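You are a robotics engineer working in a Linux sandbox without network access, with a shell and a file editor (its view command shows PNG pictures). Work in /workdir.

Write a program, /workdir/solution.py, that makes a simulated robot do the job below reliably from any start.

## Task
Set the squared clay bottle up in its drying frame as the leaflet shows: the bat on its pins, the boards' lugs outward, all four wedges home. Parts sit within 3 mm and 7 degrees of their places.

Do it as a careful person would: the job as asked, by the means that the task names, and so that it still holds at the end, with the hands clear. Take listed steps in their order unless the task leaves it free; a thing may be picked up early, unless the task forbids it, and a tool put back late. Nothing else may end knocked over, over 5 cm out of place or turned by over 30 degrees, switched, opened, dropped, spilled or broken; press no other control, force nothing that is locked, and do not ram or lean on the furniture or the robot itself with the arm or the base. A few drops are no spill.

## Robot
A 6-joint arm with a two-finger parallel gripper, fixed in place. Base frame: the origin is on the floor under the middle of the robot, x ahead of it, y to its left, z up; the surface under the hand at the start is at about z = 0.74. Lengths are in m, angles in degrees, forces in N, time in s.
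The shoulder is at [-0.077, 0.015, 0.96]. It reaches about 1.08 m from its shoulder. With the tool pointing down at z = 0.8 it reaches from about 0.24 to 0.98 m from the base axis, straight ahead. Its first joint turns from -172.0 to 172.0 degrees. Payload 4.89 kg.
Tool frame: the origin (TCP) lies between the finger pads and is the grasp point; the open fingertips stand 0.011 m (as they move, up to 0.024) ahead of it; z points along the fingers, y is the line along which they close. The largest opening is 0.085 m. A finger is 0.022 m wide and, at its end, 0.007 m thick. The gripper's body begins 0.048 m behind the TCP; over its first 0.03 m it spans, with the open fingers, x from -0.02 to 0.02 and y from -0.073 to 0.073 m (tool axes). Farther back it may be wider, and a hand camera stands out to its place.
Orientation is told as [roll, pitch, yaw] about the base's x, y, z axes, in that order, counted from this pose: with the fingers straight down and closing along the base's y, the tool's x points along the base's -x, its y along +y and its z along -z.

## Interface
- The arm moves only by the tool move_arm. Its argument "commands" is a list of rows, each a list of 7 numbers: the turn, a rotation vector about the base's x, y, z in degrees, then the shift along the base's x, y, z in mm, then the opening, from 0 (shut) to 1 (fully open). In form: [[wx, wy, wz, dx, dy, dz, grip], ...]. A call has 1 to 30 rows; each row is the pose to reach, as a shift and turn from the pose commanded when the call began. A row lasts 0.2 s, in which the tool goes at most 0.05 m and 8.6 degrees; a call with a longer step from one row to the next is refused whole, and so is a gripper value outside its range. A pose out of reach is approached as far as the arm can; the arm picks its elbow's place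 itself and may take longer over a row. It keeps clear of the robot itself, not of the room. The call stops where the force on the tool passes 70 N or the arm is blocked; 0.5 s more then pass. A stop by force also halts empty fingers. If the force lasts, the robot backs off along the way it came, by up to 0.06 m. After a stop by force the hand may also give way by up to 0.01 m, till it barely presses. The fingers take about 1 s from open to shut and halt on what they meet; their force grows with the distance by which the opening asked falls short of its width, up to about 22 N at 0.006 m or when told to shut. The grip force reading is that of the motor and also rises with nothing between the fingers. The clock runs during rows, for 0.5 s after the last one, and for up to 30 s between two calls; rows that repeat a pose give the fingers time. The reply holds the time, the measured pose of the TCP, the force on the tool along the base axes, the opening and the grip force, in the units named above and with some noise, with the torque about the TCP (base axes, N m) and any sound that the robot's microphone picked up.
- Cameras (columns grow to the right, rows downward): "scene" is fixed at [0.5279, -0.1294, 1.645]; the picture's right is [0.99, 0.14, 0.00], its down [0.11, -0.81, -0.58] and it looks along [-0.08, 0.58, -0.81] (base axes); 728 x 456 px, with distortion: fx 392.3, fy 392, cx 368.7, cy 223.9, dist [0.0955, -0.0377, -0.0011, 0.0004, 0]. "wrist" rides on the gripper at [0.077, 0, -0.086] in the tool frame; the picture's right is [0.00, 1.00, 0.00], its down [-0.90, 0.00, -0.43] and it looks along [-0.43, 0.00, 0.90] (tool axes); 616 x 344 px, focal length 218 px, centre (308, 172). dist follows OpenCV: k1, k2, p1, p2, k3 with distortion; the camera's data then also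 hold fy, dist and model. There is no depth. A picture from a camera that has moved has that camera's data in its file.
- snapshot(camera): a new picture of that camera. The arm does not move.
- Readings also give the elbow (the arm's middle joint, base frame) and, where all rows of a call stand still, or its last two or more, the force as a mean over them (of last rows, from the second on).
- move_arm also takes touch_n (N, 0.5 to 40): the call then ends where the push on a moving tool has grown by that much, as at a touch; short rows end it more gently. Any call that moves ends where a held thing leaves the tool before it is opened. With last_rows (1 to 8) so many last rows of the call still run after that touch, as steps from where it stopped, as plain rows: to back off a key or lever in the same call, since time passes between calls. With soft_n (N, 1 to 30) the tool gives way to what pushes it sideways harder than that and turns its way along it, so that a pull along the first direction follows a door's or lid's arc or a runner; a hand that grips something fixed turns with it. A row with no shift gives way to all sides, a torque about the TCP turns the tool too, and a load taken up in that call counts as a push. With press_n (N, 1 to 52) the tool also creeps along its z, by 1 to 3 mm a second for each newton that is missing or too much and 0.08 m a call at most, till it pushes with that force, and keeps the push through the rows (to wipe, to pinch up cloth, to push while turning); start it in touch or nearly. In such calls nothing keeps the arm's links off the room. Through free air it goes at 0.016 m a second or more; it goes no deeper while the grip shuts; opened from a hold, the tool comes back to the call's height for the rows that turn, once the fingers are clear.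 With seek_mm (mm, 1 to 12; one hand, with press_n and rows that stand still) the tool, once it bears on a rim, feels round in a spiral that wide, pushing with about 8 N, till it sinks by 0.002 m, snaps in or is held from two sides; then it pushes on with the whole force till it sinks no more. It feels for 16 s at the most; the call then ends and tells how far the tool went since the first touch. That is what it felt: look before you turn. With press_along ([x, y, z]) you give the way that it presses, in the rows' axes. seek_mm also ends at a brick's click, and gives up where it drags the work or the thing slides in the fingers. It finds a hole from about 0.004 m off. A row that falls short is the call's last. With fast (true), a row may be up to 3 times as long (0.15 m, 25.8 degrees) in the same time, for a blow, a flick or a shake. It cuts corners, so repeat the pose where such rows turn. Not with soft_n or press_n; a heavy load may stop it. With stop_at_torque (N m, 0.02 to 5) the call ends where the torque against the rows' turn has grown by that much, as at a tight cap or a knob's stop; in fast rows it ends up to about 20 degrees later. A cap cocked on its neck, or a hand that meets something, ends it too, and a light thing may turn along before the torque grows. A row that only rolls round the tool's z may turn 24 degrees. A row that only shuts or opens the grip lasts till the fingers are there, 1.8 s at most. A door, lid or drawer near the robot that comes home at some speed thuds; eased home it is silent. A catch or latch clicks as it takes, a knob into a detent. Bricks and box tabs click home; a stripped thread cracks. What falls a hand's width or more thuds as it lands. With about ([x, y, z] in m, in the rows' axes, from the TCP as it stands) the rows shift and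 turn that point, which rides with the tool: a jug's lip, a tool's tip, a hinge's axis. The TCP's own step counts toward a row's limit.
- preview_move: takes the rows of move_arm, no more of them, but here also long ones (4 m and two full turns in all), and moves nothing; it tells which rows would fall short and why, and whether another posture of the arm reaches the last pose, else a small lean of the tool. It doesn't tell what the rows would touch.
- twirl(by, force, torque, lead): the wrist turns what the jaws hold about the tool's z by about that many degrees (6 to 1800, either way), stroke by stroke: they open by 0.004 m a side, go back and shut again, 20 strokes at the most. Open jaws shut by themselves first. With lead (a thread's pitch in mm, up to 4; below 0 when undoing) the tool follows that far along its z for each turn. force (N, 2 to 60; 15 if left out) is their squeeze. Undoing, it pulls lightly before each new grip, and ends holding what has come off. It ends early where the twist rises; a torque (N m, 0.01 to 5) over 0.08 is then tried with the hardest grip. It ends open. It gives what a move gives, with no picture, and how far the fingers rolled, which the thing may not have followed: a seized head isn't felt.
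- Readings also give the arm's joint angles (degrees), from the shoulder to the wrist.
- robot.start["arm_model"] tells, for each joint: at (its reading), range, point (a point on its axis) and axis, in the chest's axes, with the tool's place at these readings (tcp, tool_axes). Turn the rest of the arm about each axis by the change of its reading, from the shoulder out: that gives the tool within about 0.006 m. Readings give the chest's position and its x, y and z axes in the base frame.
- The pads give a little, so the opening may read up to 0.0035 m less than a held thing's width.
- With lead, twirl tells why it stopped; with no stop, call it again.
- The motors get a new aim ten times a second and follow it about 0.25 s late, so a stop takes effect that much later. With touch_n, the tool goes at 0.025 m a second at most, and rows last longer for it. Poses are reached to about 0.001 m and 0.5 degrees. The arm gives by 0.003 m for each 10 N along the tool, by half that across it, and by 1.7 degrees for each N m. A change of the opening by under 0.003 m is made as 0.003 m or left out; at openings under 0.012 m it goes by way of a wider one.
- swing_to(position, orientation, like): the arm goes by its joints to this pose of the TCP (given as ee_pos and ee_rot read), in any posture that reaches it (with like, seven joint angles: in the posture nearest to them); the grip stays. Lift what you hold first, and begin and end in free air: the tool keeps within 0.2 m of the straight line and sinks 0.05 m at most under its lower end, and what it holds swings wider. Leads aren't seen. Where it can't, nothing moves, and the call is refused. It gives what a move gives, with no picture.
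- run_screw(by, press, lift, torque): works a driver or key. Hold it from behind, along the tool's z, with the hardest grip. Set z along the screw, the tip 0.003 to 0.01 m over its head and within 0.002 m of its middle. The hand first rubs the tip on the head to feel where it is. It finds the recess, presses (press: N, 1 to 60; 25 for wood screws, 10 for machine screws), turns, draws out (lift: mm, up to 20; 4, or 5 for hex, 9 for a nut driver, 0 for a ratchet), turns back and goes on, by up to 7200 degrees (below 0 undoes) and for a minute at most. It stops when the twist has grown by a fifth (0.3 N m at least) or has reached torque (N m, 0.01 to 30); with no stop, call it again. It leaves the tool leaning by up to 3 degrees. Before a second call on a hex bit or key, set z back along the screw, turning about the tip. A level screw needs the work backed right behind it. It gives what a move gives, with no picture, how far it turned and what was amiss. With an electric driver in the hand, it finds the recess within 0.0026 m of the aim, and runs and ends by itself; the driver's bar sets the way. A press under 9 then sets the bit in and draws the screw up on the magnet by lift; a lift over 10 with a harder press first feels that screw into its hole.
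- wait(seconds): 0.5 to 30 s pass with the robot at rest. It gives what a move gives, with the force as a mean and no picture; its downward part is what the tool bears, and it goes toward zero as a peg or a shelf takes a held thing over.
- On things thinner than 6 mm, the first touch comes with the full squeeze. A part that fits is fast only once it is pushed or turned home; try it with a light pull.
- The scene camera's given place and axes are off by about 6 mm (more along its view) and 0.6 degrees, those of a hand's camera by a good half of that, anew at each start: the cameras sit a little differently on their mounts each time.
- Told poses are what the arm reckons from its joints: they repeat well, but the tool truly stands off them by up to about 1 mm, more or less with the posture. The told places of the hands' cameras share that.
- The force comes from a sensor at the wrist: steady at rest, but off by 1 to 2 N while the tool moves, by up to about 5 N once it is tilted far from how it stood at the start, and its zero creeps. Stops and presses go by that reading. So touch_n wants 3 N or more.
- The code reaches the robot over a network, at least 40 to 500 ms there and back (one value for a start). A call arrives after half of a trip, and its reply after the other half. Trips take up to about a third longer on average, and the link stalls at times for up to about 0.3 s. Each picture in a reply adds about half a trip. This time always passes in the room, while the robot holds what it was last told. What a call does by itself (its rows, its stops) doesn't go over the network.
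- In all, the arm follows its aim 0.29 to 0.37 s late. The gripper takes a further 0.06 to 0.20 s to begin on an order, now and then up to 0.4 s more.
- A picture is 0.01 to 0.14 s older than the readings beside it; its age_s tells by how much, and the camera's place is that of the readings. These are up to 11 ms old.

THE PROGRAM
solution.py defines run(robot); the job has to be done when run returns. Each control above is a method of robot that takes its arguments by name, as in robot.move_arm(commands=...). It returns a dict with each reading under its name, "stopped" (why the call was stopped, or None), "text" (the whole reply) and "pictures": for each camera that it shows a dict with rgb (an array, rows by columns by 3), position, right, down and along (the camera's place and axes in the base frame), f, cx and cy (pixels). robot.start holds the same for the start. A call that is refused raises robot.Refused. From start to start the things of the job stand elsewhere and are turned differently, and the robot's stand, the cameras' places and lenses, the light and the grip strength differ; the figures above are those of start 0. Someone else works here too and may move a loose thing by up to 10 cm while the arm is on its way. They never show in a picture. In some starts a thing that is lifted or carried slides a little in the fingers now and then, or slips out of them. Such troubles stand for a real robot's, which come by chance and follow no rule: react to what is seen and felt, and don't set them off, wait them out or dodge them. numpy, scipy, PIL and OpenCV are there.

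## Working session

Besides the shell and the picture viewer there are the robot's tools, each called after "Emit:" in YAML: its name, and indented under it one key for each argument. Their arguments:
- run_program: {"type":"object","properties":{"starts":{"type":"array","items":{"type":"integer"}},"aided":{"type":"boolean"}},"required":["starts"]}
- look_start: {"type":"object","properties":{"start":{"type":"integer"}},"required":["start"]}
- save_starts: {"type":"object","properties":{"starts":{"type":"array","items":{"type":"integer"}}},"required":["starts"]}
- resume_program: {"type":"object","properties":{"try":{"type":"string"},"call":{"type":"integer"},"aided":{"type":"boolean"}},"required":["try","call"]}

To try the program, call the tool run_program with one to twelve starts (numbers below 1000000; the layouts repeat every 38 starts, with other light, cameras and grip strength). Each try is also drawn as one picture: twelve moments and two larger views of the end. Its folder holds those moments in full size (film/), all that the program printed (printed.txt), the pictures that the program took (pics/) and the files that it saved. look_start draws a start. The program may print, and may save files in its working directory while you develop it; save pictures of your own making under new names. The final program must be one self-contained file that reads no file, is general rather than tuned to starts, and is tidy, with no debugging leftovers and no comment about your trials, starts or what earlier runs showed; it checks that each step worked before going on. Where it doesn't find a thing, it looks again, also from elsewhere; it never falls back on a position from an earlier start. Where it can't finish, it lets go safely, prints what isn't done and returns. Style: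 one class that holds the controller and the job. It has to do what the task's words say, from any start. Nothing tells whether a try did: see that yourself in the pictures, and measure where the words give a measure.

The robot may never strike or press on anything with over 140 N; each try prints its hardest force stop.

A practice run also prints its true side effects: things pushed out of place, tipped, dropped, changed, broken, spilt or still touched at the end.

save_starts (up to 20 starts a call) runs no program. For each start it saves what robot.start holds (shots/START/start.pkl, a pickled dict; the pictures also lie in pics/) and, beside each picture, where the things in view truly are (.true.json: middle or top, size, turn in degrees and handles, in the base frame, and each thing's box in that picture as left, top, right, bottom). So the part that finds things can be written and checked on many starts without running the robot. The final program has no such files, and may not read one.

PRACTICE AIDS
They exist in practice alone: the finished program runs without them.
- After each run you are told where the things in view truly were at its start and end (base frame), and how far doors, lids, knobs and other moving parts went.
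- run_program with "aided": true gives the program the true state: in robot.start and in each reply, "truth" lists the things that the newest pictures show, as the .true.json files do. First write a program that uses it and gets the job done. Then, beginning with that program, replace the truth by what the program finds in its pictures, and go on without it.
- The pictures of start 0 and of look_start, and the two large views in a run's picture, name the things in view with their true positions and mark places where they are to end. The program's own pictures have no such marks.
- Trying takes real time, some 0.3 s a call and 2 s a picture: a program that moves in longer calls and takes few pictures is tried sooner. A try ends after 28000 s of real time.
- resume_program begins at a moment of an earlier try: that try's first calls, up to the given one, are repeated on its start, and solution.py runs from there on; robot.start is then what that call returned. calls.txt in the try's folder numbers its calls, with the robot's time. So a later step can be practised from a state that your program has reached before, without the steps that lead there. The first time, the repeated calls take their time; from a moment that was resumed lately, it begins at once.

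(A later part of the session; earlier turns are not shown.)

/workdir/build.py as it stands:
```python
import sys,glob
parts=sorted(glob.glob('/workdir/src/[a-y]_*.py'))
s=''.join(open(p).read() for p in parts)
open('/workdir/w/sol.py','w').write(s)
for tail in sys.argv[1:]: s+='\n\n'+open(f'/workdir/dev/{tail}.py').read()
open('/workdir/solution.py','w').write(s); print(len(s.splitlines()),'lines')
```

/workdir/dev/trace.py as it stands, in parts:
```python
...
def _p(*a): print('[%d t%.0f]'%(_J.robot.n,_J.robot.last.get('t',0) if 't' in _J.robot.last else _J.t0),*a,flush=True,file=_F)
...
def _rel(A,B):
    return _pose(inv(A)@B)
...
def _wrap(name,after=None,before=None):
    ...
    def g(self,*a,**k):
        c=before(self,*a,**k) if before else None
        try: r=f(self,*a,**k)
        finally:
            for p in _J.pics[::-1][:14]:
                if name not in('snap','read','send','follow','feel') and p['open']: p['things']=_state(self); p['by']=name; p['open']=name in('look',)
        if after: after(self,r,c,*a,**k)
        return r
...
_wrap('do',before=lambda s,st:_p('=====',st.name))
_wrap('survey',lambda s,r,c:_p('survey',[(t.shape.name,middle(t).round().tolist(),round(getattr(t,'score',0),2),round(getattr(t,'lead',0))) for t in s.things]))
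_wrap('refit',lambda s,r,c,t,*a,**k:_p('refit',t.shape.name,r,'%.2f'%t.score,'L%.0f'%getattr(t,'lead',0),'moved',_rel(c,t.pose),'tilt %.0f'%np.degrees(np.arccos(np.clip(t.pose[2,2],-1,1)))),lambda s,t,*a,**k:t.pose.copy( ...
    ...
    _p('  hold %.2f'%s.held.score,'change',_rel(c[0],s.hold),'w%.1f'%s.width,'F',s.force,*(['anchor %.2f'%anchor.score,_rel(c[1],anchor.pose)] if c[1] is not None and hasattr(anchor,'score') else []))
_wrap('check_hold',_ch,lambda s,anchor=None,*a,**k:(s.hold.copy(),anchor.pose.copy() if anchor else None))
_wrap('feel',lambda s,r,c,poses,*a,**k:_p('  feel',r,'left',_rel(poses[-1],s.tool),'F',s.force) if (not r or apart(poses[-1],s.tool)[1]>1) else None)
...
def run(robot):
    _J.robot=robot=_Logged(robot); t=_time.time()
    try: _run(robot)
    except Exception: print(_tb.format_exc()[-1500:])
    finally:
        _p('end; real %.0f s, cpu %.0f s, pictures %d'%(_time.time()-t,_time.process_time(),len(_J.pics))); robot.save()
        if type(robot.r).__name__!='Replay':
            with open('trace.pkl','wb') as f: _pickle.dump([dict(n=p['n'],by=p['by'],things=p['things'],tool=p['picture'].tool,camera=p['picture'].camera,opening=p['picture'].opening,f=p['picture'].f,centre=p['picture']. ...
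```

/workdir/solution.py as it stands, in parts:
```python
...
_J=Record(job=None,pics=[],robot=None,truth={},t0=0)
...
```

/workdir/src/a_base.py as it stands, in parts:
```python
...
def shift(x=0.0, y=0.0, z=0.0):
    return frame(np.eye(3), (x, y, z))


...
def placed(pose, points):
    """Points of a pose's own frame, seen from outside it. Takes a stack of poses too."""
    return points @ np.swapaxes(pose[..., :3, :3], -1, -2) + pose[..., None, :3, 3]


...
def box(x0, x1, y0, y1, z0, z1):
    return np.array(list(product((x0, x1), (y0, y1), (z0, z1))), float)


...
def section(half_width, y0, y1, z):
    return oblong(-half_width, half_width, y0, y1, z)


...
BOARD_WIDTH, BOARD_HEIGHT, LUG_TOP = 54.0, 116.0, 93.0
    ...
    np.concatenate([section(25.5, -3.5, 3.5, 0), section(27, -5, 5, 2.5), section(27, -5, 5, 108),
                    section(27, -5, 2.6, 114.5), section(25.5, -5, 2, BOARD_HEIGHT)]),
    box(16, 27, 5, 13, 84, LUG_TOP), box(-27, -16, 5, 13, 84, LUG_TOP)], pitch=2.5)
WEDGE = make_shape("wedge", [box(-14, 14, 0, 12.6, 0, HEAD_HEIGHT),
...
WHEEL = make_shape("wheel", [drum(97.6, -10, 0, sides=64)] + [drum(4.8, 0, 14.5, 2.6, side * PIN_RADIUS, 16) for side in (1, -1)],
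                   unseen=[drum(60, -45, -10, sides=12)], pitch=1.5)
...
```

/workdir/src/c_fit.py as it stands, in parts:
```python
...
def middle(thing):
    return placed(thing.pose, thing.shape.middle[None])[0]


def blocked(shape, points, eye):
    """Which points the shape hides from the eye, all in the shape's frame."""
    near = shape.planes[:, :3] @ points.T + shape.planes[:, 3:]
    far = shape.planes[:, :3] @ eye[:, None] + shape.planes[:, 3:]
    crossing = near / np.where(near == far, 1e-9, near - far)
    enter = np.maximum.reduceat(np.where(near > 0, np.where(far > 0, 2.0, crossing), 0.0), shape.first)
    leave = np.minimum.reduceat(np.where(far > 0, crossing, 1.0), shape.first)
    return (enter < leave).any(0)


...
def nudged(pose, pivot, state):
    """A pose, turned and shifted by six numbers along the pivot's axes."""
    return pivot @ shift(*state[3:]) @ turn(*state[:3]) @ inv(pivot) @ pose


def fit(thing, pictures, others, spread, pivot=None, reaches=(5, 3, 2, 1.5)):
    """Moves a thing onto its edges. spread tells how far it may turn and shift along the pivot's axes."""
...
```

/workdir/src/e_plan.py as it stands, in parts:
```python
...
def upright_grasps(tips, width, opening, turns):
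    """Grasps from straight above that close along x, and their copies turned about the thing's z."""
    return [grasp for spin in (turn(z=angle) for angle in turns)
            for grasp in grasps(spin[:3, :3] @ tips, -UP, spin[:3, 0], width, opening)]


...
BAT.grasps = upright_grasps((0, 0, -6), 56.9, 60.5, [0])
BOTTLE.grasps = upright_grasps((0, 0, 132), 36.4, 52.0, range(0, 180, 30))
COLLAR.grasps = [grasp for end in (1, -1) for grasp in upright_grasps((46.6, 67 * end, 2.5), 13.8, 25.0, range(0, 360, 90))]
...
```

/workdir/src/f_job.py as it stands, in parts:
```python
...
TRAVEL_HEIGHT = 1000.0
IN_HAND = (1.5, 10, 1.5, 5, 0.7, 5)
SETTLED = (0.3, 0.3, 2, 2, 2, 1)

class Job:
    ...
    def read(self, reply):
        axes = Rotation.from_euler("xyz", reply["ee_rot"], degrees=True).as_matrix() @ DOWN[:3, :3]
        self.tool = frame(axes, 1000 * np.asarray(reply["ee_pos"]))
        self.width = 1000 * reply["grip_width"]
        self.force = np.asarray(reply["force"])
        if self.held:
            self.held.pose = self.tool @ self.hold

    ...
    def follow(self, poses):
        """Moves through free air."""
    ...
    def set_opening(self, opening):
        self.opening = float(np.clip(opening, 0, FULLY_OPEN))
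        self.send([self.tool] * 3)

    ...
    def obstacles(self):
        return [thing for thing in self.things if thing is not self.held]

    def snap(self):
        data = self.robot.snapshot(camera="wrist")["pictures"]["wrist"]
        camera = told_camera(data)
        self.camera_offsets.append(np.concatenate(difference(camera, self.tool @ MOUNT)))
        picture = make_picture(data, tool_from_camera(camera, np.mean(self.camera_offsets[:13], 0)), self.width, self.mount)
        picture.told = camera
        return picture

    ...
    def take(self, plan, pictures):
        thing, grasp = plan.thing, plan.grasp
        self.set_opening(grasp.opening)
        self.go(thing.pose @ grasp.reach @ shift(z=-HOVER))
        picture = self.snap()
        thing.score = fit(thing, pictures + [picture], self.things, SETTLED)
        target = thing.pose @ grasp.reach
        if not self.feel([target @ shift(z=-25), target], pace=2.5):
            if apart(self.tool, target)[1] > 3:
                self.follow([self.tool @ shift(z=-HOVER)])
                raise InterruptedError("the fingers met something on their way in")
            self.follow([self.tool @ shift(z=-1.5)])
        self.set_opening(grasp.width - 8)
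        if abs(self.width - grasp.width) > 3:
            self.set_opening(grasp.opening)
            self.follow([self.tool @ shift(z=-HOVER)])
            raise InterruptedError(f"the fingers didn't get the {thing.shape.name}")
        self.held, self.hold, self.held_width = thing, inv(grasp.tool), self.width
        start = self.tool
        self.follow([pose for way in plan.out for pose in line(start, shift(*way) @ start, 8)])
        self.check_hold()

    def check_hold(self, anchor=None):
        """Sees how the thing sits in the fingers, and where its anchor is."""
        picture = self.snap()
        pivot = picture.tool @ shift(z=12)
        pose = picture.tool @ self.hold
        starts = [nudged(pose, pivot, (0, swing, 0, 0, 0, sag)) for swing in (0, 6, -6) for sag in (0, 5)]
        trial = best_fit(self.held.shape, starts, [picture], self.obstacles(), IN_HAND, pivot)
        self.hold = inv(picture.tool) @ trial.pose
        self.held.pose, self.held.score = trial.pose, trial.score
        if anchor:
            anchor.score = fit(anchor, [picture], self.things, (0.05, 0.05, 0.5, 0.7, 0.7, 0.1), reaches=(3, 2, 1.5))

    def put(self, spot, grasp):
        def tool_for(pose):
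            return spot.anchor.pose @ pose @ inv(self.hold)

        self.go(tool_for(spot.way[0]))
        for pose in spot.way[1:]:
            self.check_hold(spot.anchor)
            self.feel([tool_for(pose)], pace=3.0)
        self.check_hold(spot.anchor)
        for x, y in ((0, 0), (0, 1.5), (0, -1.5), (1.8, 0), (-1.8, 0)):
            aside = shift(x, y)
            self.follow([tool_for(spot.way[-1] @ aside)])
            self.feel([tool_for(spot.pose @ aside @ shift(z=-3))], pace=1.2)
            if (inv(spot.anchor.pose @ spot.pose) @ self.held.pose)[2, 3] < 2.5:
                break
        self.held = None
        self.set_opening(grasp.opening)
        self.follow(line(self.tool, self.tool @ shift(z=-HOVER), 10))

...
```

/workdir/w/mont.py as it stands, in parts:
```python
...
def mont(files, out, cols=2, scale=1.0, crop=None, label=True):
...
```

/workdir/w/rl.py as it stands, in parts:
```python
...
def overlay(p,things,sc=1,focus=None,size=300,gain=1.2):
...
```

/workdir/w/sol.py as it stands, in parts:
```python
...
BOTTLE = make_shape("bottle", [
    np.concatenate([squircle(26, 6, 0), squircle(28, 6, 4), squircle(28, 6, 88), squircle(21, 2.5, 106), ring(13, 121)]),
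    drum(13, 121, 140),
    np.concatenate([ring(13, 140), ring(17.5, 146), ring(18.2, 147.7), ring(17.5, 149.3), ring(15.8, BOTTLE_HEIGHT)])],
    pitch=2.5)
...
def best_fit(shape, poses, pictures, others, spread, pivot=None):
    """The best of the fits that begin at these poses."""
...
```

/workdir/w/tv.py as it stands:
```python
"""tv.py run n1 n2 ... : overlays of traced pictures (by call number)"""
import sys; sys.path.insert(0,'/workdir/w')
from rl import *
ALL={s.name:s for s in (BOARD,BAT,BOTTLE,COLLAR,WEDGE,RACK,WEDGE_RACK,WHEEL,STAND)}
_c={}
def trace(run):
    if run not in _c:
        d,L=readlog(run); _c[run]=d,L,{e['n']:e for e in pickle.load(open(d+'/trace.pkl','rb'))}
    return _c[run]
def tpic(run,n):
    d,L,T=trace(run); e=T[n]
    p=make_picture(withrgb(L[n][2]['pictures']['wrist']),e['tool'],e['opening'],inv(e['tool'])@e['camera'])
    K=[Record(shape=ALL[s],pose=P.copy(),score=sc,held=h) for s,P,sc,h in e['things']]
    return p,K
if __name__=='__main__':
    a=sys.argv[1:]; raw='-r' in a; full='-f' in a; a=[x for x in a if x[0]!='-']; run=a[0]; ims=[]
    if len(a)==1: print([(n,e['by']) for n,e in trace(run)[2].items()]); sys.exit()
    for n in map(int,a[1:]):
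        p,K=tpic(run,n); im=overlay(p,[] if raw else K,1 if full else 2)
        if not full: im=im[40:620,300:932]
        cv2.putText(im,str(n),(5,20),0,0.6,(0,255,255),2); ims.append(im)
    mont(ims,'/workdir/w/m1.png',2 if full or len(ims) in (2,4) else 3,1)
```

View /workdir/w/m1.png

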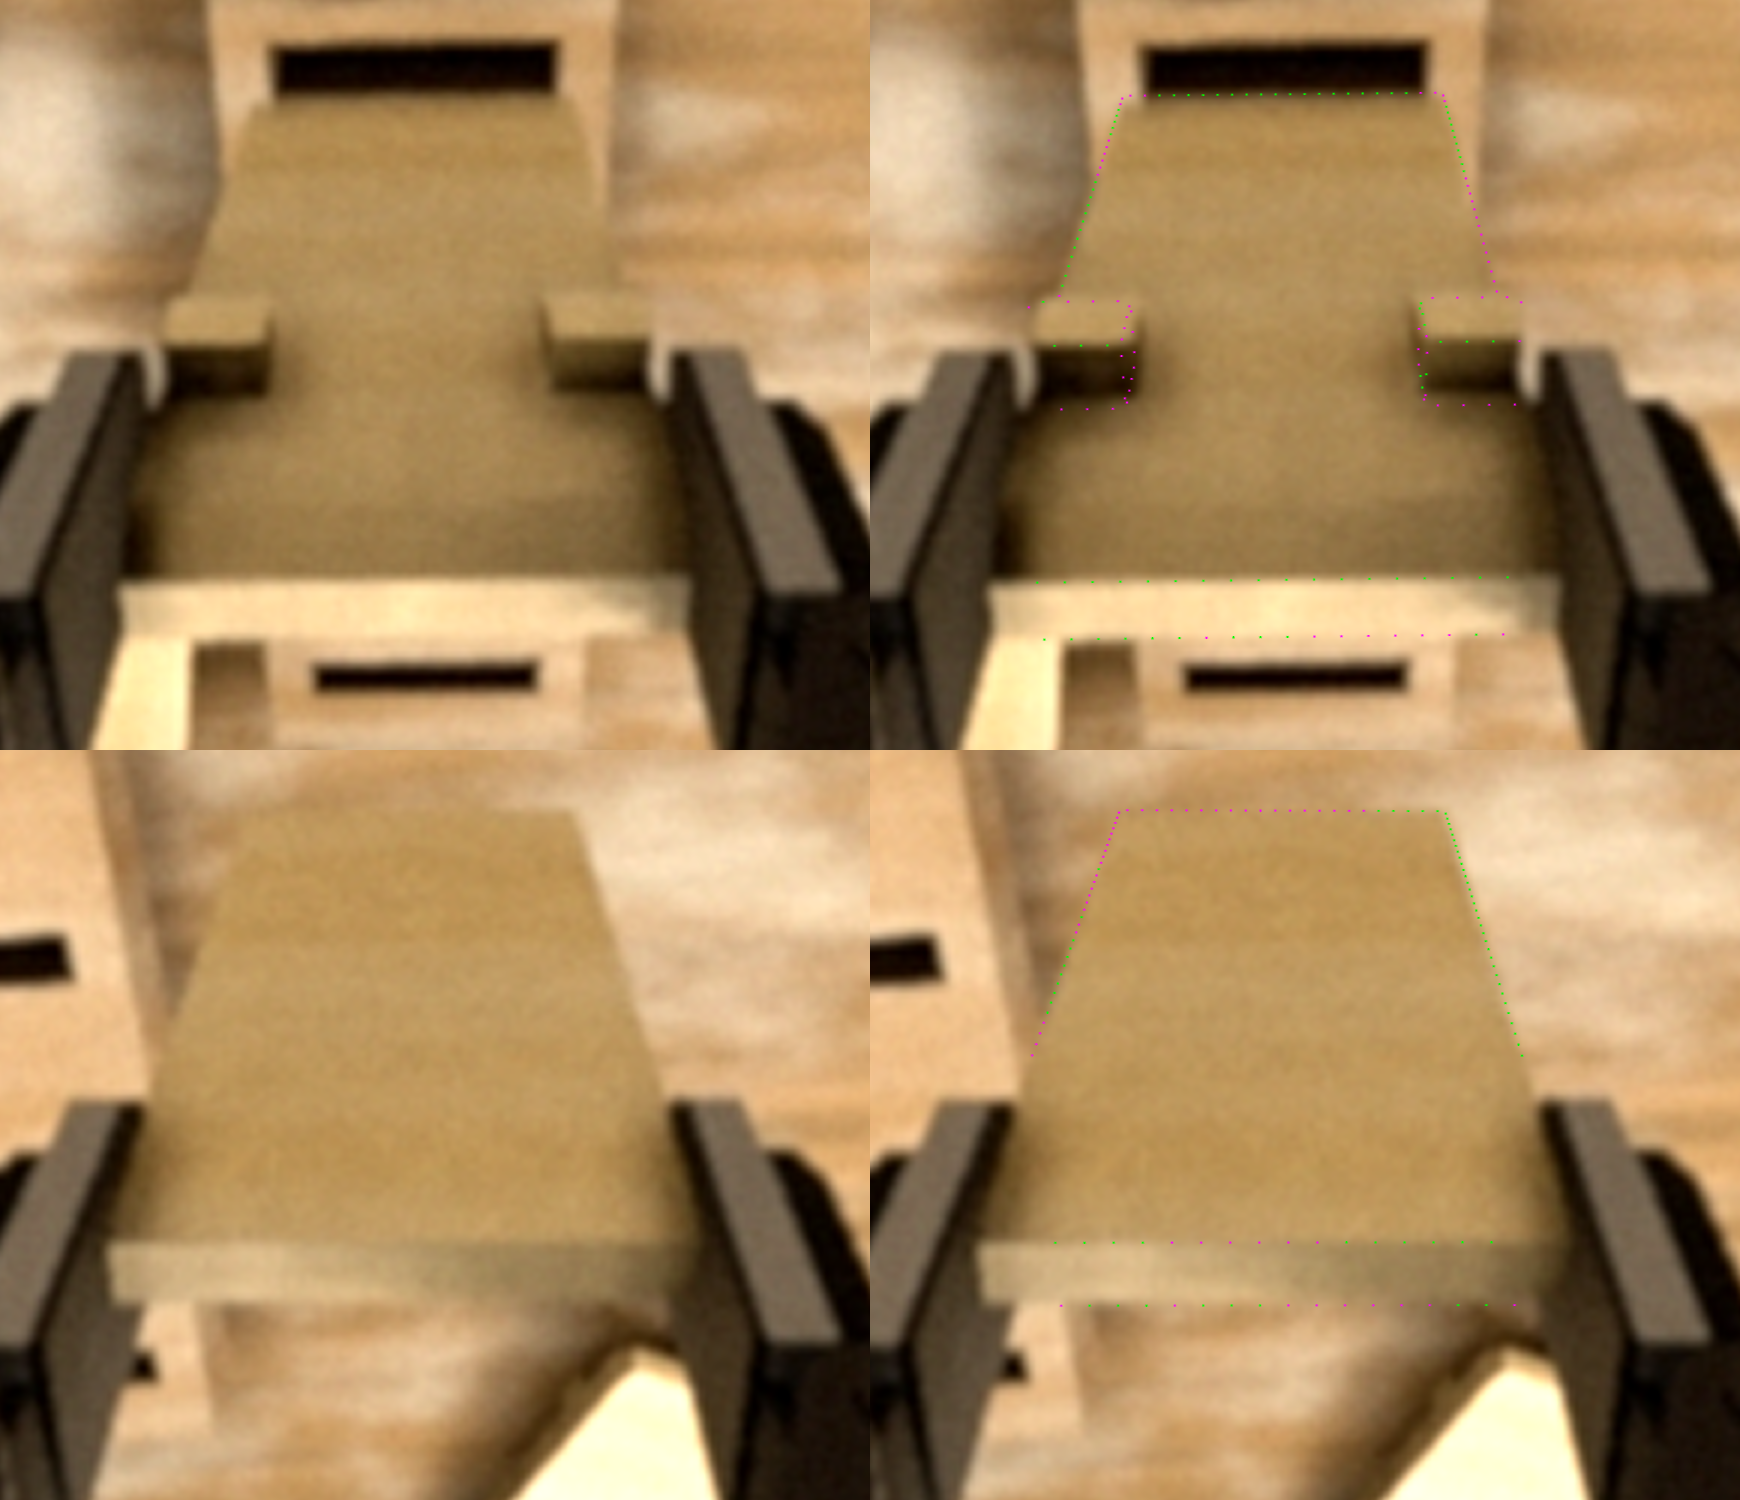

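```bash
cd /workdir && python - <<'E'
p='src/a_base.py'; s=open(p).read()
s=s.replace("""                    section(27, -5, 2.6, 114.5), section(25.5, -5, 2, BOARD_HEIGHT)]),
    box(16, 27, 5, 13, 84, LUG_TOP), box(-27, -16, 5, 13, 84, LUG_TOP)]""","""                    section(27, -5, 2, BOARD_HEIGHT)]),
    box(15, 26, 5, 13, 84, LUG_TOP), box(-26, -15, 5, 13, 84, LUG_TOP)]""")
open(p,'w').write(s)
p='src/e_plan.py'; s=open(p).read()
s=s.replace("upright_grasps((0, 0, 132), 36.4, 52.0","upright_grasps((0, 0, 132), 32.0, 52.0")
open(p,'w').write(s)
p='src/f_job.py'; s=open(p).read()
a=s.index("    def check_hold("); b=s.index("    def put(")
s=s[:a]+'''    def fit_hold(self, pictures, slid):
        """The held thing, fitted to pictures that were all taken while it sat the same way in the fingers."""
        tool, camera = pictures[-1].tool, pictures[-1].camera
        pictures = [Record(**{**vars(picture), "camera": camera}) for picture in pictures]
        pivot = tool @ shift(z=12)
        starts = [nudged(tool @ self.hold, pivot, (0, swing, 0, aside, 0, sag))
                  for swing, aside, sag in (SLIDES if slid else [(0, 0, 0)])]
        trial = best_fit(self.held.shape, starts, pictures, self.obstacles(), SLID if slid else IN_HAND, pivot)
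        trial.hold = inv(tool) @ trial.pose
        return trial

    def check_hold(self, anchor=None):
        """Sees how the thing sits in the fingers, and where its anchor is."""
        pictures = [self.snap()]
        same, slid = self.fit_hold(pictures, False), self.fit_hold(pictures, True)
        if slid.score > same.score + 0.04 and strays(same, slid) > 1.5:
            self.follow([shift(z=14) @ self.tool])
            pictures.append(self.snap())
            same, slid = self.fit_hold(pictures, False), self.fit_hold(pictures, True)
            if slid.score > same.score + 0.04 and strays(same, slid) > 1.5:
                self.hold, self.hold_pictures = slid.hold, []
        self.hold_pictures += pictures
        trial = self.fit_hold(self.hold_pictures[-4:], False)
        self.hold, self.held.pose, self.held.score = trial.hold, trial.pose, trial.score
        if anchor and anchor.shape is not WHEEL:
            anchor.score = fit(anchor, pictures, self.things, (0.01, 0.01, 0.1, 0.2, 0.2, 0.02), reaches=(3, 2, 1.5))

'''+s[b:]
s=s.replace("IN_HAND = (1.5, 10, 1.5, 5, 0.7, 5)\n","IN_HAND, SLID = (0.15, 0.15, 0.15, 0.15, 0.2, 0.2), (0.3, 10, 0.3, 5, 0.2, 5)\nSLIDES = list(product((0, 5, -5, 11, -11), (0, 4, -4), (0, 5)))\n")
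s=s.replace("        self.held, self.hold, self.held_width = thing, inv(grasp.tool), self.width\n","        self.held, self.hold, self.held_width, self.hold_pictures = thing, inv(grasp.tool), self.width, []\n")
s=s.replace("self.set_opening(grasp.width - 8)","self.set_opening(grasp.width - 9)")
s=s.replace("abs(self.width - grasp.width) > 3:","abs(self.width - grasp.width) > 3.5:")
open(p,'w').write(s)
p='src/c_fit.py'; s=open(p).read()
s=s.replace('''def blocked(shape''','''def strays(thing, other):
    """How far the points of one thing lie from those of a like one, at the most."""
    return norm(placed(thing.pose - other.pose, thing.shape.points), axis=1).max()


def blocked(shape''')
open(p,'w').write(s)
p='dev/trace.py'; s=open(p).read()
s=s.replace("_wrap('check_hold'","_wrap('fit_hold',lambda s,r,c,P,slid:_p('     slid? %.2f'%r.score,len(P),_rel(s.hold,r.hold),'vs same %.2f'%_J.same.score) if slid and r.score>_J.same.score+.02 and strays(r,_J.same)>1.5 else (None if slid else setattr(_J,'same',r)))\n_wrap('check_hold'")
s=s.replace("p['open']=name in('look',)","p['open']=name in('look','fit_hold')")
s=s.replace("round(getattr(t,'score',0),2)","round(float(getattr(t,'score',0)),2)").replace("middle(t).round().tolist()","middle(t).round().astype(int).tolist()")
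s=s.replace("except Exception: print(_tb.format_exc()[-1500:])","except Exception as e: _p(_tb.format_exc()[-1500:]); print(repr(e))")
open(p,'w').write(s)
E
python build.py log trace
```

```text
1353 lines
```

Emit:
run_program:
  starts: [18]

```text
start 18: the program ran to its end; ended at 550 s after 279 calls; force stops 0; side effects: none; picture: runs/013_start18/film.png
truly, at the start (base frame, m): slotted bat middle [0.347, 0.845, 0.783], turned -44.0 degrees; squared clay bottle middle [0.427, 0.285, 0.815], turned -82.0 degrees; wooden collar middle [0.672, 0.564, 0.748], turned -22.0 degrees; drying board middle [0.583, 0.389, 0.746], turned 38.0 degrees; drying board middle [0.829, 0.332, 0.798], turned -49.0 degrees; drying board middle [0.367, 0.419, 0.746], turned 123.0 degrees; drying board middle [0.708, 0.163, 0.746], turned 104.0 degrees; red wedge middle [0.026, 0.772, 0.777], turned -58.0 degrees; red wedge middle [0.067, 0.797, 0.777], turned -58.0 degrees; red wedge middle [0.107, 0.822, 0.777], turned -58.0 degrees; red wedge middle [0.148, 0.848, 0.777], turned -58.0 degrees
truly, at the end (base frame, m): slotted bat middle [0.446, 0.587, 0.798], turned -45.0 degrees; squared clay bottle middle [0.448, 0.586, 0.887], turned -46.0 degrees; wooden collar middle [0.672, 0.564, 0.748], turned -22.0 degrees; drying board middle [0.418, 0.559, 0.87], turned -53.0 degrees; drying board middle [0.474, 0.615, 0.852], turned 135.0 degrees; drying board middle [0.672, 0.314, 0.806], turned 134.0 degrees; drying board middle [0.419, 0.614, 0.852], turned -135.0 degrees; red wedge middle [0.026, 0.772, 0.777], turned -58.0 degrees; red wedge middle [0.067, 0.797, 0.777], turned -58.0 degrees; red wedge middle [0.107, 0.822, 0.777],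 turned -58.0 degrees; red wedge middle [0.148, 0.848, 0.777], turned -58.0 degrees; board rack middle [0.725, 0.365, 0.753], turned -46.0 degrees
InterruptedError('there is no room to take the board')
```

```bash
cd /workdir && tail -n +8 runs/013_start18/trace.txt | grep -v '^  *[~^F]\|^    [a-z]' | cut -c1-200
```

```text
[46 t106]   feel False left (0.5 0.2 -3.3 | 0.0 -0.2 -0.1) F [ 0.6  0.1 -1.8]
[48 t109] put (0.2 0.5 0.3 | -0.2 0.0 0.1)
[52 t116] frame bat 0.1d/0.8 s0.58
[52 t116] ===== board 1
[58 t128] refit board True 0.49 L17 moved (-0.7 -1.5 -3.2 | -1.2 0.5 0.5) tilt 0
[58 t128] take board [829. 332. 798.] cost 1.6 grasp (0.0 2.0 115.9 | 127.3 -127.3 0.0) out 1
[66 t147]   hold 0.40 change (-0.1 -0.0 0.0 | -0.0 0.0 -0.0) w54.0 F [ 0.5  0.  -0.2]
[70 t159]   hold 0.45 change (-0.1 -0.1 -0.1 | -0.0 0.0 0.0) w54.0 F [ 1.2  0.3 -0.1] anchor 0.68 (0.0 0.0 -0.0 | -0.0 -0.0 0.0)
[72 t162]   hold 0.48 change (-0.1 0.0 -0.1 | 0.0 0.0 0.0) w54.0 F [0.8 0.4 0.1] anchor 0.65 (0.1 0.0 -0.0 | -0.0 -0.0 0.0)
[74 t168]   feel False left (-0.4 -0.2 -2.8 | 0.1 0.2 0.1) F [0.5 0.1 0.9]
[76 t172] put (0.4 -0.1 -0.2 | -0.2 -0.1 -0.1)
[80 t179] frame bat 0.2d/0.6 s0.61, board 1 0.4d/0.6 s0.51
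[80 t179] ===== board 2
[86 t193] refit board True 0.60 L34 moved (-0.6 -0.5 -0.8 | -0.2 0.2 1.0) tilt 84
[86 t193] take board [708. 163. 748.] cost 0.9 grasp (0.0 -12.6 97.4 | -94.2 94.2 49.0) out 1
[94 t209]   hold 0.79 change (0.2 -0.1 -0.1 | -0.1 -0.1 0.0) w54.0 F [ 0.8  0.3 -0.5]
[97 t215]      slid? 0.60 1 (0.6 4.0 -0.2 | 2.5 -0.3 -0.0) vs same 0.52
[99 t216]      slid? 0.62 2 (0.6 3.9 -0.2 | 2.5 -0.3 0.1) vs same 0.51
[99 t216]   hold 0.62 change (0.7 3.9 -0.2 | 2.4 -0.3 0.1) w54.0 F [ 0.1  0.2 -1.8] anchor 0.70 (0.1 0.3 -0.0 | 0.0 -0.0 0.0)
[101 t220]      slid? 0.70 1 (-0.6 -4.2 0.4 | -3.4 0.4 0.2) vs same 0.56
[103 t221]      slid? 0.66 2 (-0.6 -4.2 0.4 | -3.4 0.5 0.2) vs same 0.59
[103 t221]   hold 0.66 change (-0.7 -4.2 0.4 | -3.4 0.5 0.2) w54.0 F [-0.2  0.  -1.2] anchor 0.56 (-0.1 0.0 -0.0 | 0.0 -0.0 -0.0)
[105 t228]   feel False left (-2.3 0.5 -1.8 | 0.3 -0.2 0.0) F [ 0.6  0.2 -0.2]
[107 t231] put (-0.1 0.1 -0.1 | 0.2 -0.2 -0.3)
[112 t241] refit board True 0.52 L21 moved (0.3 0.6 -0.7 | -0.3 0.3 -0.0) tilt 0
[112 t241] take board [783. 422. 806.] cost 6.2 grasp (0.0 5.6 115.9 | 127.3 127.3 0.0) out 1
[120 t259]   hold 0.45 change (-0.3 0.2 -0.1 | 0.1 0.1 0.0) w54.0 F [ 0.4  0.6 -0.4]
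[123 t267]      slid? 0.47 1 (-0.4 4.1 -1.8 | 2.8 0.2 0.2) vs same 0.39
[125 t269]      slid? 0.43 2 (-0.2 4.1 -1.5 | 2.7 0.1 0.3) vs same 0.39
[125 t269]   hold 0.42 change (-0.2 0.1 0.0 | 0.0 0.1 0.1) w54.0 F [ 0.6  0.1 -0.7] anchor 0.63 (-0.0 0.1 -0.0 | 0.0 -0.0 0.0)
[127 t272]   hold 0.45 change (-0.1 -0.0 0.1 | -0.0 0.0 0.1) w54.0 F [0.7 0.3 0.6] anchor 0.63 (-0.0 -0.1 -0.0 | -0.0 -0.0 0.0)
[129 t279]   feel False left (0.2 0.8 -3.4 | -0.1 -0.2 -0.1) F [0.4 0.2 0.9]
[131 t282] put (1.0 -0.2 0.4 | -0.2 -0.1 0.1)
[135 t290] frame bat 0.2d/0.8 s0.60, board 1 0.8d/0.9 s0.51, board 2 0.5d/0.7 s0.50
[135 t290] ===== bottle
[140 t300] refit bottle True 0.44 L0 moved (-1.1 -0.3 1.3 | 0.0 0.2 0.8) tilt 0
[140 t300] take bottle [427. 283. 817.] cost 0.8 grasp (0.0 0.0 155.1 | 127.3 127.3 0.0) out 1
[148 t318]      slid? 0.64 1 (0.4 -0.7 -1.6 | 0.1 -0.1 -0.0) vs same 0.58
[150 t319]      slid? 0.65 2 (0.4 -0.7 -1.4 | 0.0 -0.2 -0.0) vs same 0.61
[150 t319]   hold 0.61 change (0.3 -0.5 -0.1 | -0.2 -0.1 -0.0) w30.4 F [ 0.9  0.1 -2.9]
[152 t323]   hold 0.56 change (0.0 -0.1 -0.2 | -0.0 -0.0 0.0) w30.4 F [ 0.4 -0.1 -2.3] anchor 0.54 (0.0 0.0 -0.0 | -0.0 -0.0 0.0)
[154 t327]      slid? 0.47 1 (0.1 3.3 -1.5 | 1.8 -0.0 -0.0) vs same 0.39
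[156 t328]      slid? 0.43 2 (0.3 3.1 -1.5 | 1.8 -0.2 0.0) vs same 0.37
[156 t328]   hold 0.43 change (0.3 3.1 -1.5 | 1.8 -0.2 0.0) w30.4 F [ 0.3  0.2 -2.6] anchor 0.54 (-0.1 -0.0 -0.0 | 0.0 0.0 0.1)
[158 t331]      slid? 0.41 1 (0.8 5.8 1.9 | 1.7 -0.3 -0.1) vs same 0.38
[158 t331]   hold 0.44 change (-0.0 0.1 0.0 | 0.0 0.0 0.0) w30.4 F [ 0.6  0.1 -2.3] anchor 0.59 (0.0 0.1 -0.0 | 0.0 0.0 -0.0)
[160 t334]   feel False left (-0.7 -0.3 -2.8 | -0.0 0.1 -0.2) F [ 0.8  0.3 -2.1]
[162 t337] put (-0.2 -0.4 -0.2 | 0.1 -0.0 0.2)
[166 t344] frame bat 0.2d/0.7 s0.59, board 1 0.8d/1.5 s0.61, board 2 0.5d/0.7 s0.55, bottle 0.3d/3.5 s0.39
[166 t344] ===== board 3
[172 t358] refit board True 0.67 L30 moved (-0.3 0.9 -0.9 | -0.2 -0.0 1.7) tilt 83
[172 t358] take board [584. 389. 747.] cost 1.2 grasp (0.0 -12.6 83.4 | -94.2 94.2 49.0) out 1
[180 t375]      slid? 0.68 1 (0.5 -1.5 -0.7 | -1.4 -0.2 -0.2) vs same 0.53
[182 t376]      slid? 0.67 2 (0.4 -1.4 -0.7 | -1.6 -0.2 -0.3) vs same 0.54
[182 t376]   hold 0.67 change (0.4 -1.4 -0.7 | -1.6 -0.2 -0.3) w54.3 F [0.5 0.2 0. ]
[185 t383]      slid? 0.54 1 (0.3 -1.2 2.0 | -3.7 -0.2 -0.1) vs same 0.48
[187 t384]      slid? 0.54 2 (0.3 -1.5 2.2 | -4.1 -0.2 -0.2) vs same 0.50
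[187 t384]   hold 0.58 change (0.0 -0.0 -0.2 | -0.0 -0.0 -0.0) w54.3 F [ 0.2  0.  -1.5] anchor 0.56 (-0.0 0.1 -0.0 | -0.0 -0.0 0.0)
[189 t388]      slid? 0.53 1 (0.4 -2.1 2.4 | -4.4 -0.3 -0.1) vs same 0.44
[191 t389]      slid? 0.54 2 (0.6 -2.8 2.7 | -5.0 -0.5 -0.0) vs same 0.49
[191 t389]   hold 0.54 change (0.6 -2.8 2.7 | -5.0 -0.6 -0.1) w54.3 F [ 0.1  0.3 -1.6] anchor 0.57 (-0.0 -0.2 0.0 | 0.0 -0.0 0.0)
[193 t392]   feel False left (-19.6 0.7 -11.6 | -0.2 0.1 -0.3) F [ 0.8  0.  -0.1]
[195 t395]   feel False left (-20.7 0.0 -10.5 | -0.0 -0.0 0.4) F [ 0.3 -0.3 -0.7]
[197 t398]   feel False left (-19.4 0.6 -10.3 | 0.1 -0.0 -0.3) F [ 0.5  0.2 -0.6]
[199 t401]   feel False left (-18.5 0.0 -11.4 | -0.1 -0.2 0.2) F [ 0.5  0.2 -0.4]
[201 t403]   feel False left (-20.2 0.6 -10.7 | 0.1 -0.0 -0.2) F [ 0.6  0.  -0.7]
[203 t406] put (-1.8 0.2 19.8 | 0.0 -0.2 -0.0)
[208 t417] refit board True 0.32 L1 moved (2.7 -1.4 -12.9 | -5.8 2.5 8.5) tilt 6
[208 t417] take board [713. 350. 813.] cost 7.2 grasp (0.0 5.6 115.9 | 127.3 127.3 0.0) out 1
[216 t435]      slid? 0.24 1 (-0.9 5.4 -10.4 | 3.7 0.5 -0.1) vs same 0.13
[218 t436]      slid? 0.23 2 (-1.0 5.0 -9.7 | 3.3 0.6 -0.1) vs same 0.14
[218 t436]   hold 0.23 change (-1.0 4.9 -9.7 | 3.3 0.6 -0.1) w54.9 F [ 0.8  0.2 -0.4]
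[221 t443]      slid? 0.26 1 (-0.7 2.0 -5.1 | 0.2 0.3 -0.0) vs same 0.19
[223 t444]      slid? 0.25 2 (1.9 10.2 1.3 | 5.0 -0.8 0.2) vs same 0.18
[223 t444]   hold 0.25 change (2.0 10.2 1.3 | 5.0 -0.8 0.2) w54.9 F [ 0.5  0.3 -0.8] anchor 0.67 (-0.0 0.2 0.0 | 0.0 -0.0 0.0)
[225 t449]      slid? 0.33 1 (-2.5 2.6 3.0 | -0.1 1.0 -0.3) vs same 0.18
[227 t450]      slid? 0.33 2 (-2.6 2.8 3.1 | -0.0 1.0 -0.4) vs same 0.22
[227 t450]   hold 0.33 change (-2.6 2.8 3.2 | -0.0 1.0 -0.4) w54.9 F [ 0.5  0.3 -0.6] anchor 0.67 (0.0 -0.1 -0.0 | 0.0 -0.0 0.0)
[229 t454]   feel False left (-2.8 -0.2 -22.9 | -0.1 0.1 -0.3) F [0.3 0.3 0.6]
[231 t457]   feel False left (-3.5 0.3 -22.6 | 0.1 0.1 0.2) F [0.4 0.2 0.6]
[233 t460]   feel False left (-2.9 0.3 -22.6 | 0.2 -0.3 0.1) F [ 0.  -0.4  0.6]
[235 t462]   feel False left (-3.2 0.5 -22.8 | -0.0 0.2 -0.4) F [0.5 0.1 0.5]
[237 t465]   feel False left (-3.4 0.5 -22.8 | -0.4 -0.1 0.2) F [0.1 0.4 0.4]
[239 t468] put (-0.7 -0.4 20.1 | -0.1 -0.5 -0.1)
[243 t474] frame bat 0.2d/0.8 s0.59, board 1 1.2d/4.2 s0.58, board 2 1.3d/0.5 s0.47, bottle 0.6d/3.1 s0.42, board 3 2.4d/17.4 s0.27
[243 t474] ===== board 4
[248 t487] refit board True 0.66 L38 moved (-0.1 -1.1 -0.6 | -0.2 0.3 1.8) tilt 84
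[248 t487] take board [367. 418. 748.] cost 3.4 grasp (0.0 -12.7 64.4 | -87.3 87.3 55.6) out 1
[255 t502]   hold 0.82 change (0.3 -0.0 -0.1 | -0.0 -0.1 -0.0) w54.0 F [ 0.8  0.3 -0.4]
[257 t507]      slid? 0.69 1 (0.3 0.1 2.5 | -2.1 -0.2 0.1) vs same 0.50
[259 t508]      slid? 0.73 2 (0.3 -0.2 2.5 | -2.7 -0.3 0.1) vs same 0.59
[259 t508]   hold 0.73 change (0.3 -0.2 2.5 | -2.7 -0.4 0.1) w54.0 F [ 0.5  0.6 -2. ] anchor 0.47 (-0.0 -0.5 0.0 | 0.0 -0.0 -0.0)
[261 t512]   hold 0.74 change (0.0 -0.0 -0.0 | -0.0 -0.0 0.0) w54.0 F [-0.1  0.4 -1.3] anchor 0.35 (-0.0 -0.1 0.0 | 0.0 -0.0 0.0)
[263 t518]   feel False left (-5.1 -0.3 -2.1 | 0.1 -0.2 0.2) F [ 0.4  0.1 -0.6]
[265 t524]   feel False left (-5.3 0.4 -2.1 | -0.1 0.1 -0.4) F [ 0.3  0.2 -0.7]
[267 t526]   feel False left (-21.5 -0.3 -9.4 | 0.1 -0.2 0.2) F [ 0.4  0.3 -0.4]
[269 t529]   feel False left (-21.7 -0.3 -8.6 | -0.2 -0.2 -0.0) F [-0.3  0.3 -1.1]
[271 t535]   feel False left (-5.2 0.4 -2.0 | 0.1 0.1 -0.1) F [ 0.2  0.1 -0.8]
[273 t538] put (-2.0 -0.0 2.5 | -0.1 -0.1 -0.0)
[279 t550] refit board True 0.51 L21 moved (-0.4 0.9 -2.9 | 0.1 0.6 -1.0) tilt 0
[279 t550] Traceback (most recent call last):
    Job(robot).work()
InterruptedError: there is no room to take the board

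[279 t550] end; real 375 s, cpu 36 s, pictures 86
```

```bash
cd /workdir && cat > w/hv.py <<'E'
import sys; sys.path.insert(0,'/workdir/w')
from tv import *
run=sys.argv[1]; ims=[]; hold=None; sc=float(os.environ.get('SC',4))
for a in sys.argv[2:]:
    p,K=tpic(run,int(a.rstrip('n'))); h=[t for t in K if t.held][0]
    if hold is None or a[-1]=='n': hold=inv(p.tool)@h.pose
    h.pose=p.tool@hold
    im=overlay(p,[h],sc,gain=1.35); im=im[int(60*sc):int(280*sc),int(245*sc):int(371*sc)].copy(); cv2.putText(im,a,(5,20),0,0.6,(0,255,255),2); ims.append(im)
mont(ims,'/workdir/w/m1.png',min(4,len(ims)),1)
E
python w/hv.py 013_start18 94 97 101 103 182n 185 189 191
```

```text
(no output)
```

View /workdir/w/m1.png

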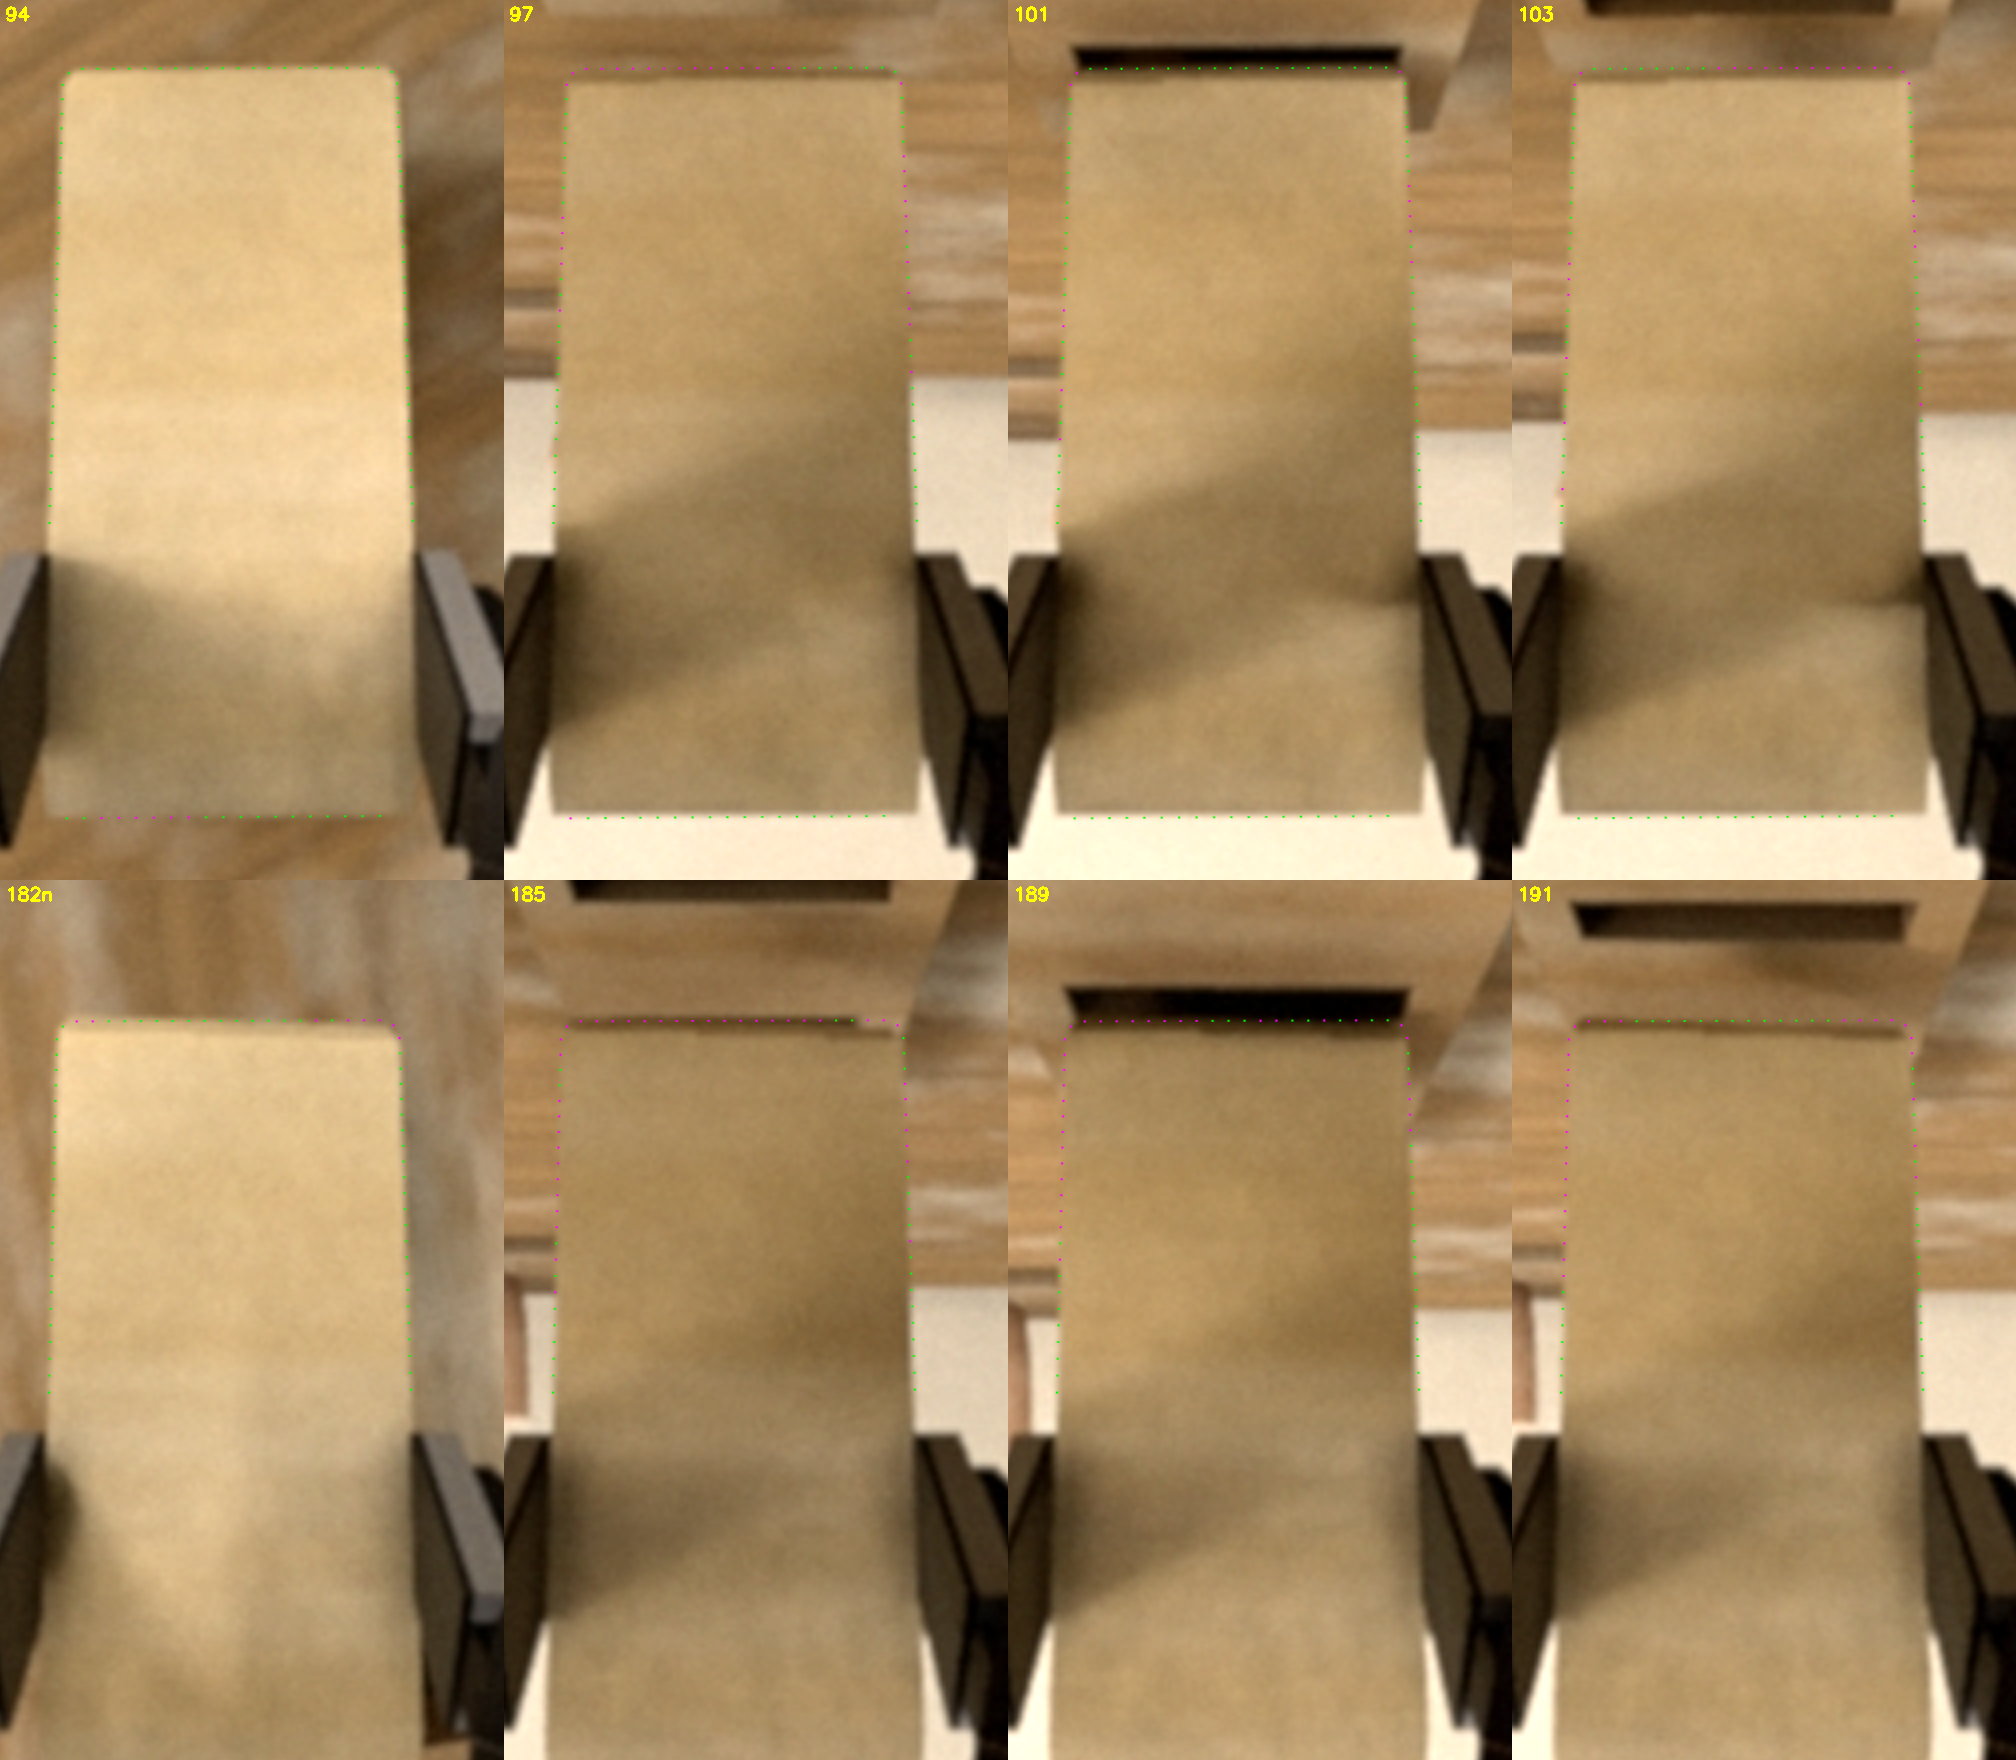

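```bash
cd /workdir && python w/tv.py 013_start18 | tr -d "'" | cut -c1-1500; python - <<'E'
import sys; sys.path.insert(0,'/workdir/w')
from tv import *
ims=[]
T=trace('013_start18')[2]
for n in [n for n in T if 137<n<167][:12]:
    p,K=tpic('013_start18',n); b=[t for t in K if t.shape is BOTTLE][0]
    im=overlay(p,K,1,focus=b,size=470,gain=1.6); cv2.putText(im,str(n),(5,20),0,0.6,(0,255,255),2); ims.append(im)
mont(ims,'/workdir/w/m1.png',4,1)
E
```

```text
[(3, survey), (6, survey), (8, survey), (10, survey), (12, survey), (14, survey), (16, survey), (18, survey), (20, survey), (22, survey), (24, survey), (26, survey), (28, survey), (30, refit), (33, refit), (36, check_hold), (40, check_hold), (42, check_hold), (44, check_hold), (50, check_frame), (52, check_frame), (55, refit), (58, refit), (62, check_hold), (66, check_hold), (70, check_hold), (72, check_hold), (78, check_frame), (80, check_frame), (83, refit), (86, refit), (90, check_hold), (94, check_hold), (97, check_hold), (99, check_hold), (101, check_hold), (103, check_hold), (109, refit), (112, refit), (116, check_hold), (120, check_hold), (123, check_hold), (125, check_hold), (127, check_hold), (133, check_frame), (135, check_frame), (138, refit), (140, refit), (144, check_hold), (148, check_hold), (150, check_hold), (152, check_hold), (154, check_hold), (156, check_hold), (158, check_hold), (164, check_frame), (166, check_frame), (169, refit), (172, refit), (176, check_hold), (180, check_hold), (182, check_hold), (185, check_hold), (187, check_hold), (189, check_hold), (191, check_hold), (205, refit), (208, refit), (212, check_hold), (216, check_hold), (218, check_hold), (221, check_hold), (223, check_hold), (225, check_hold), (227, check_hold), (241, check_frame), (243, check_frame), (246, refit), (248, refit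), (251, check_hold), (255, check_hold), (257, check_hold), (259, check_hold), (261, check_hold), (276, refit), (279, refit)]
```

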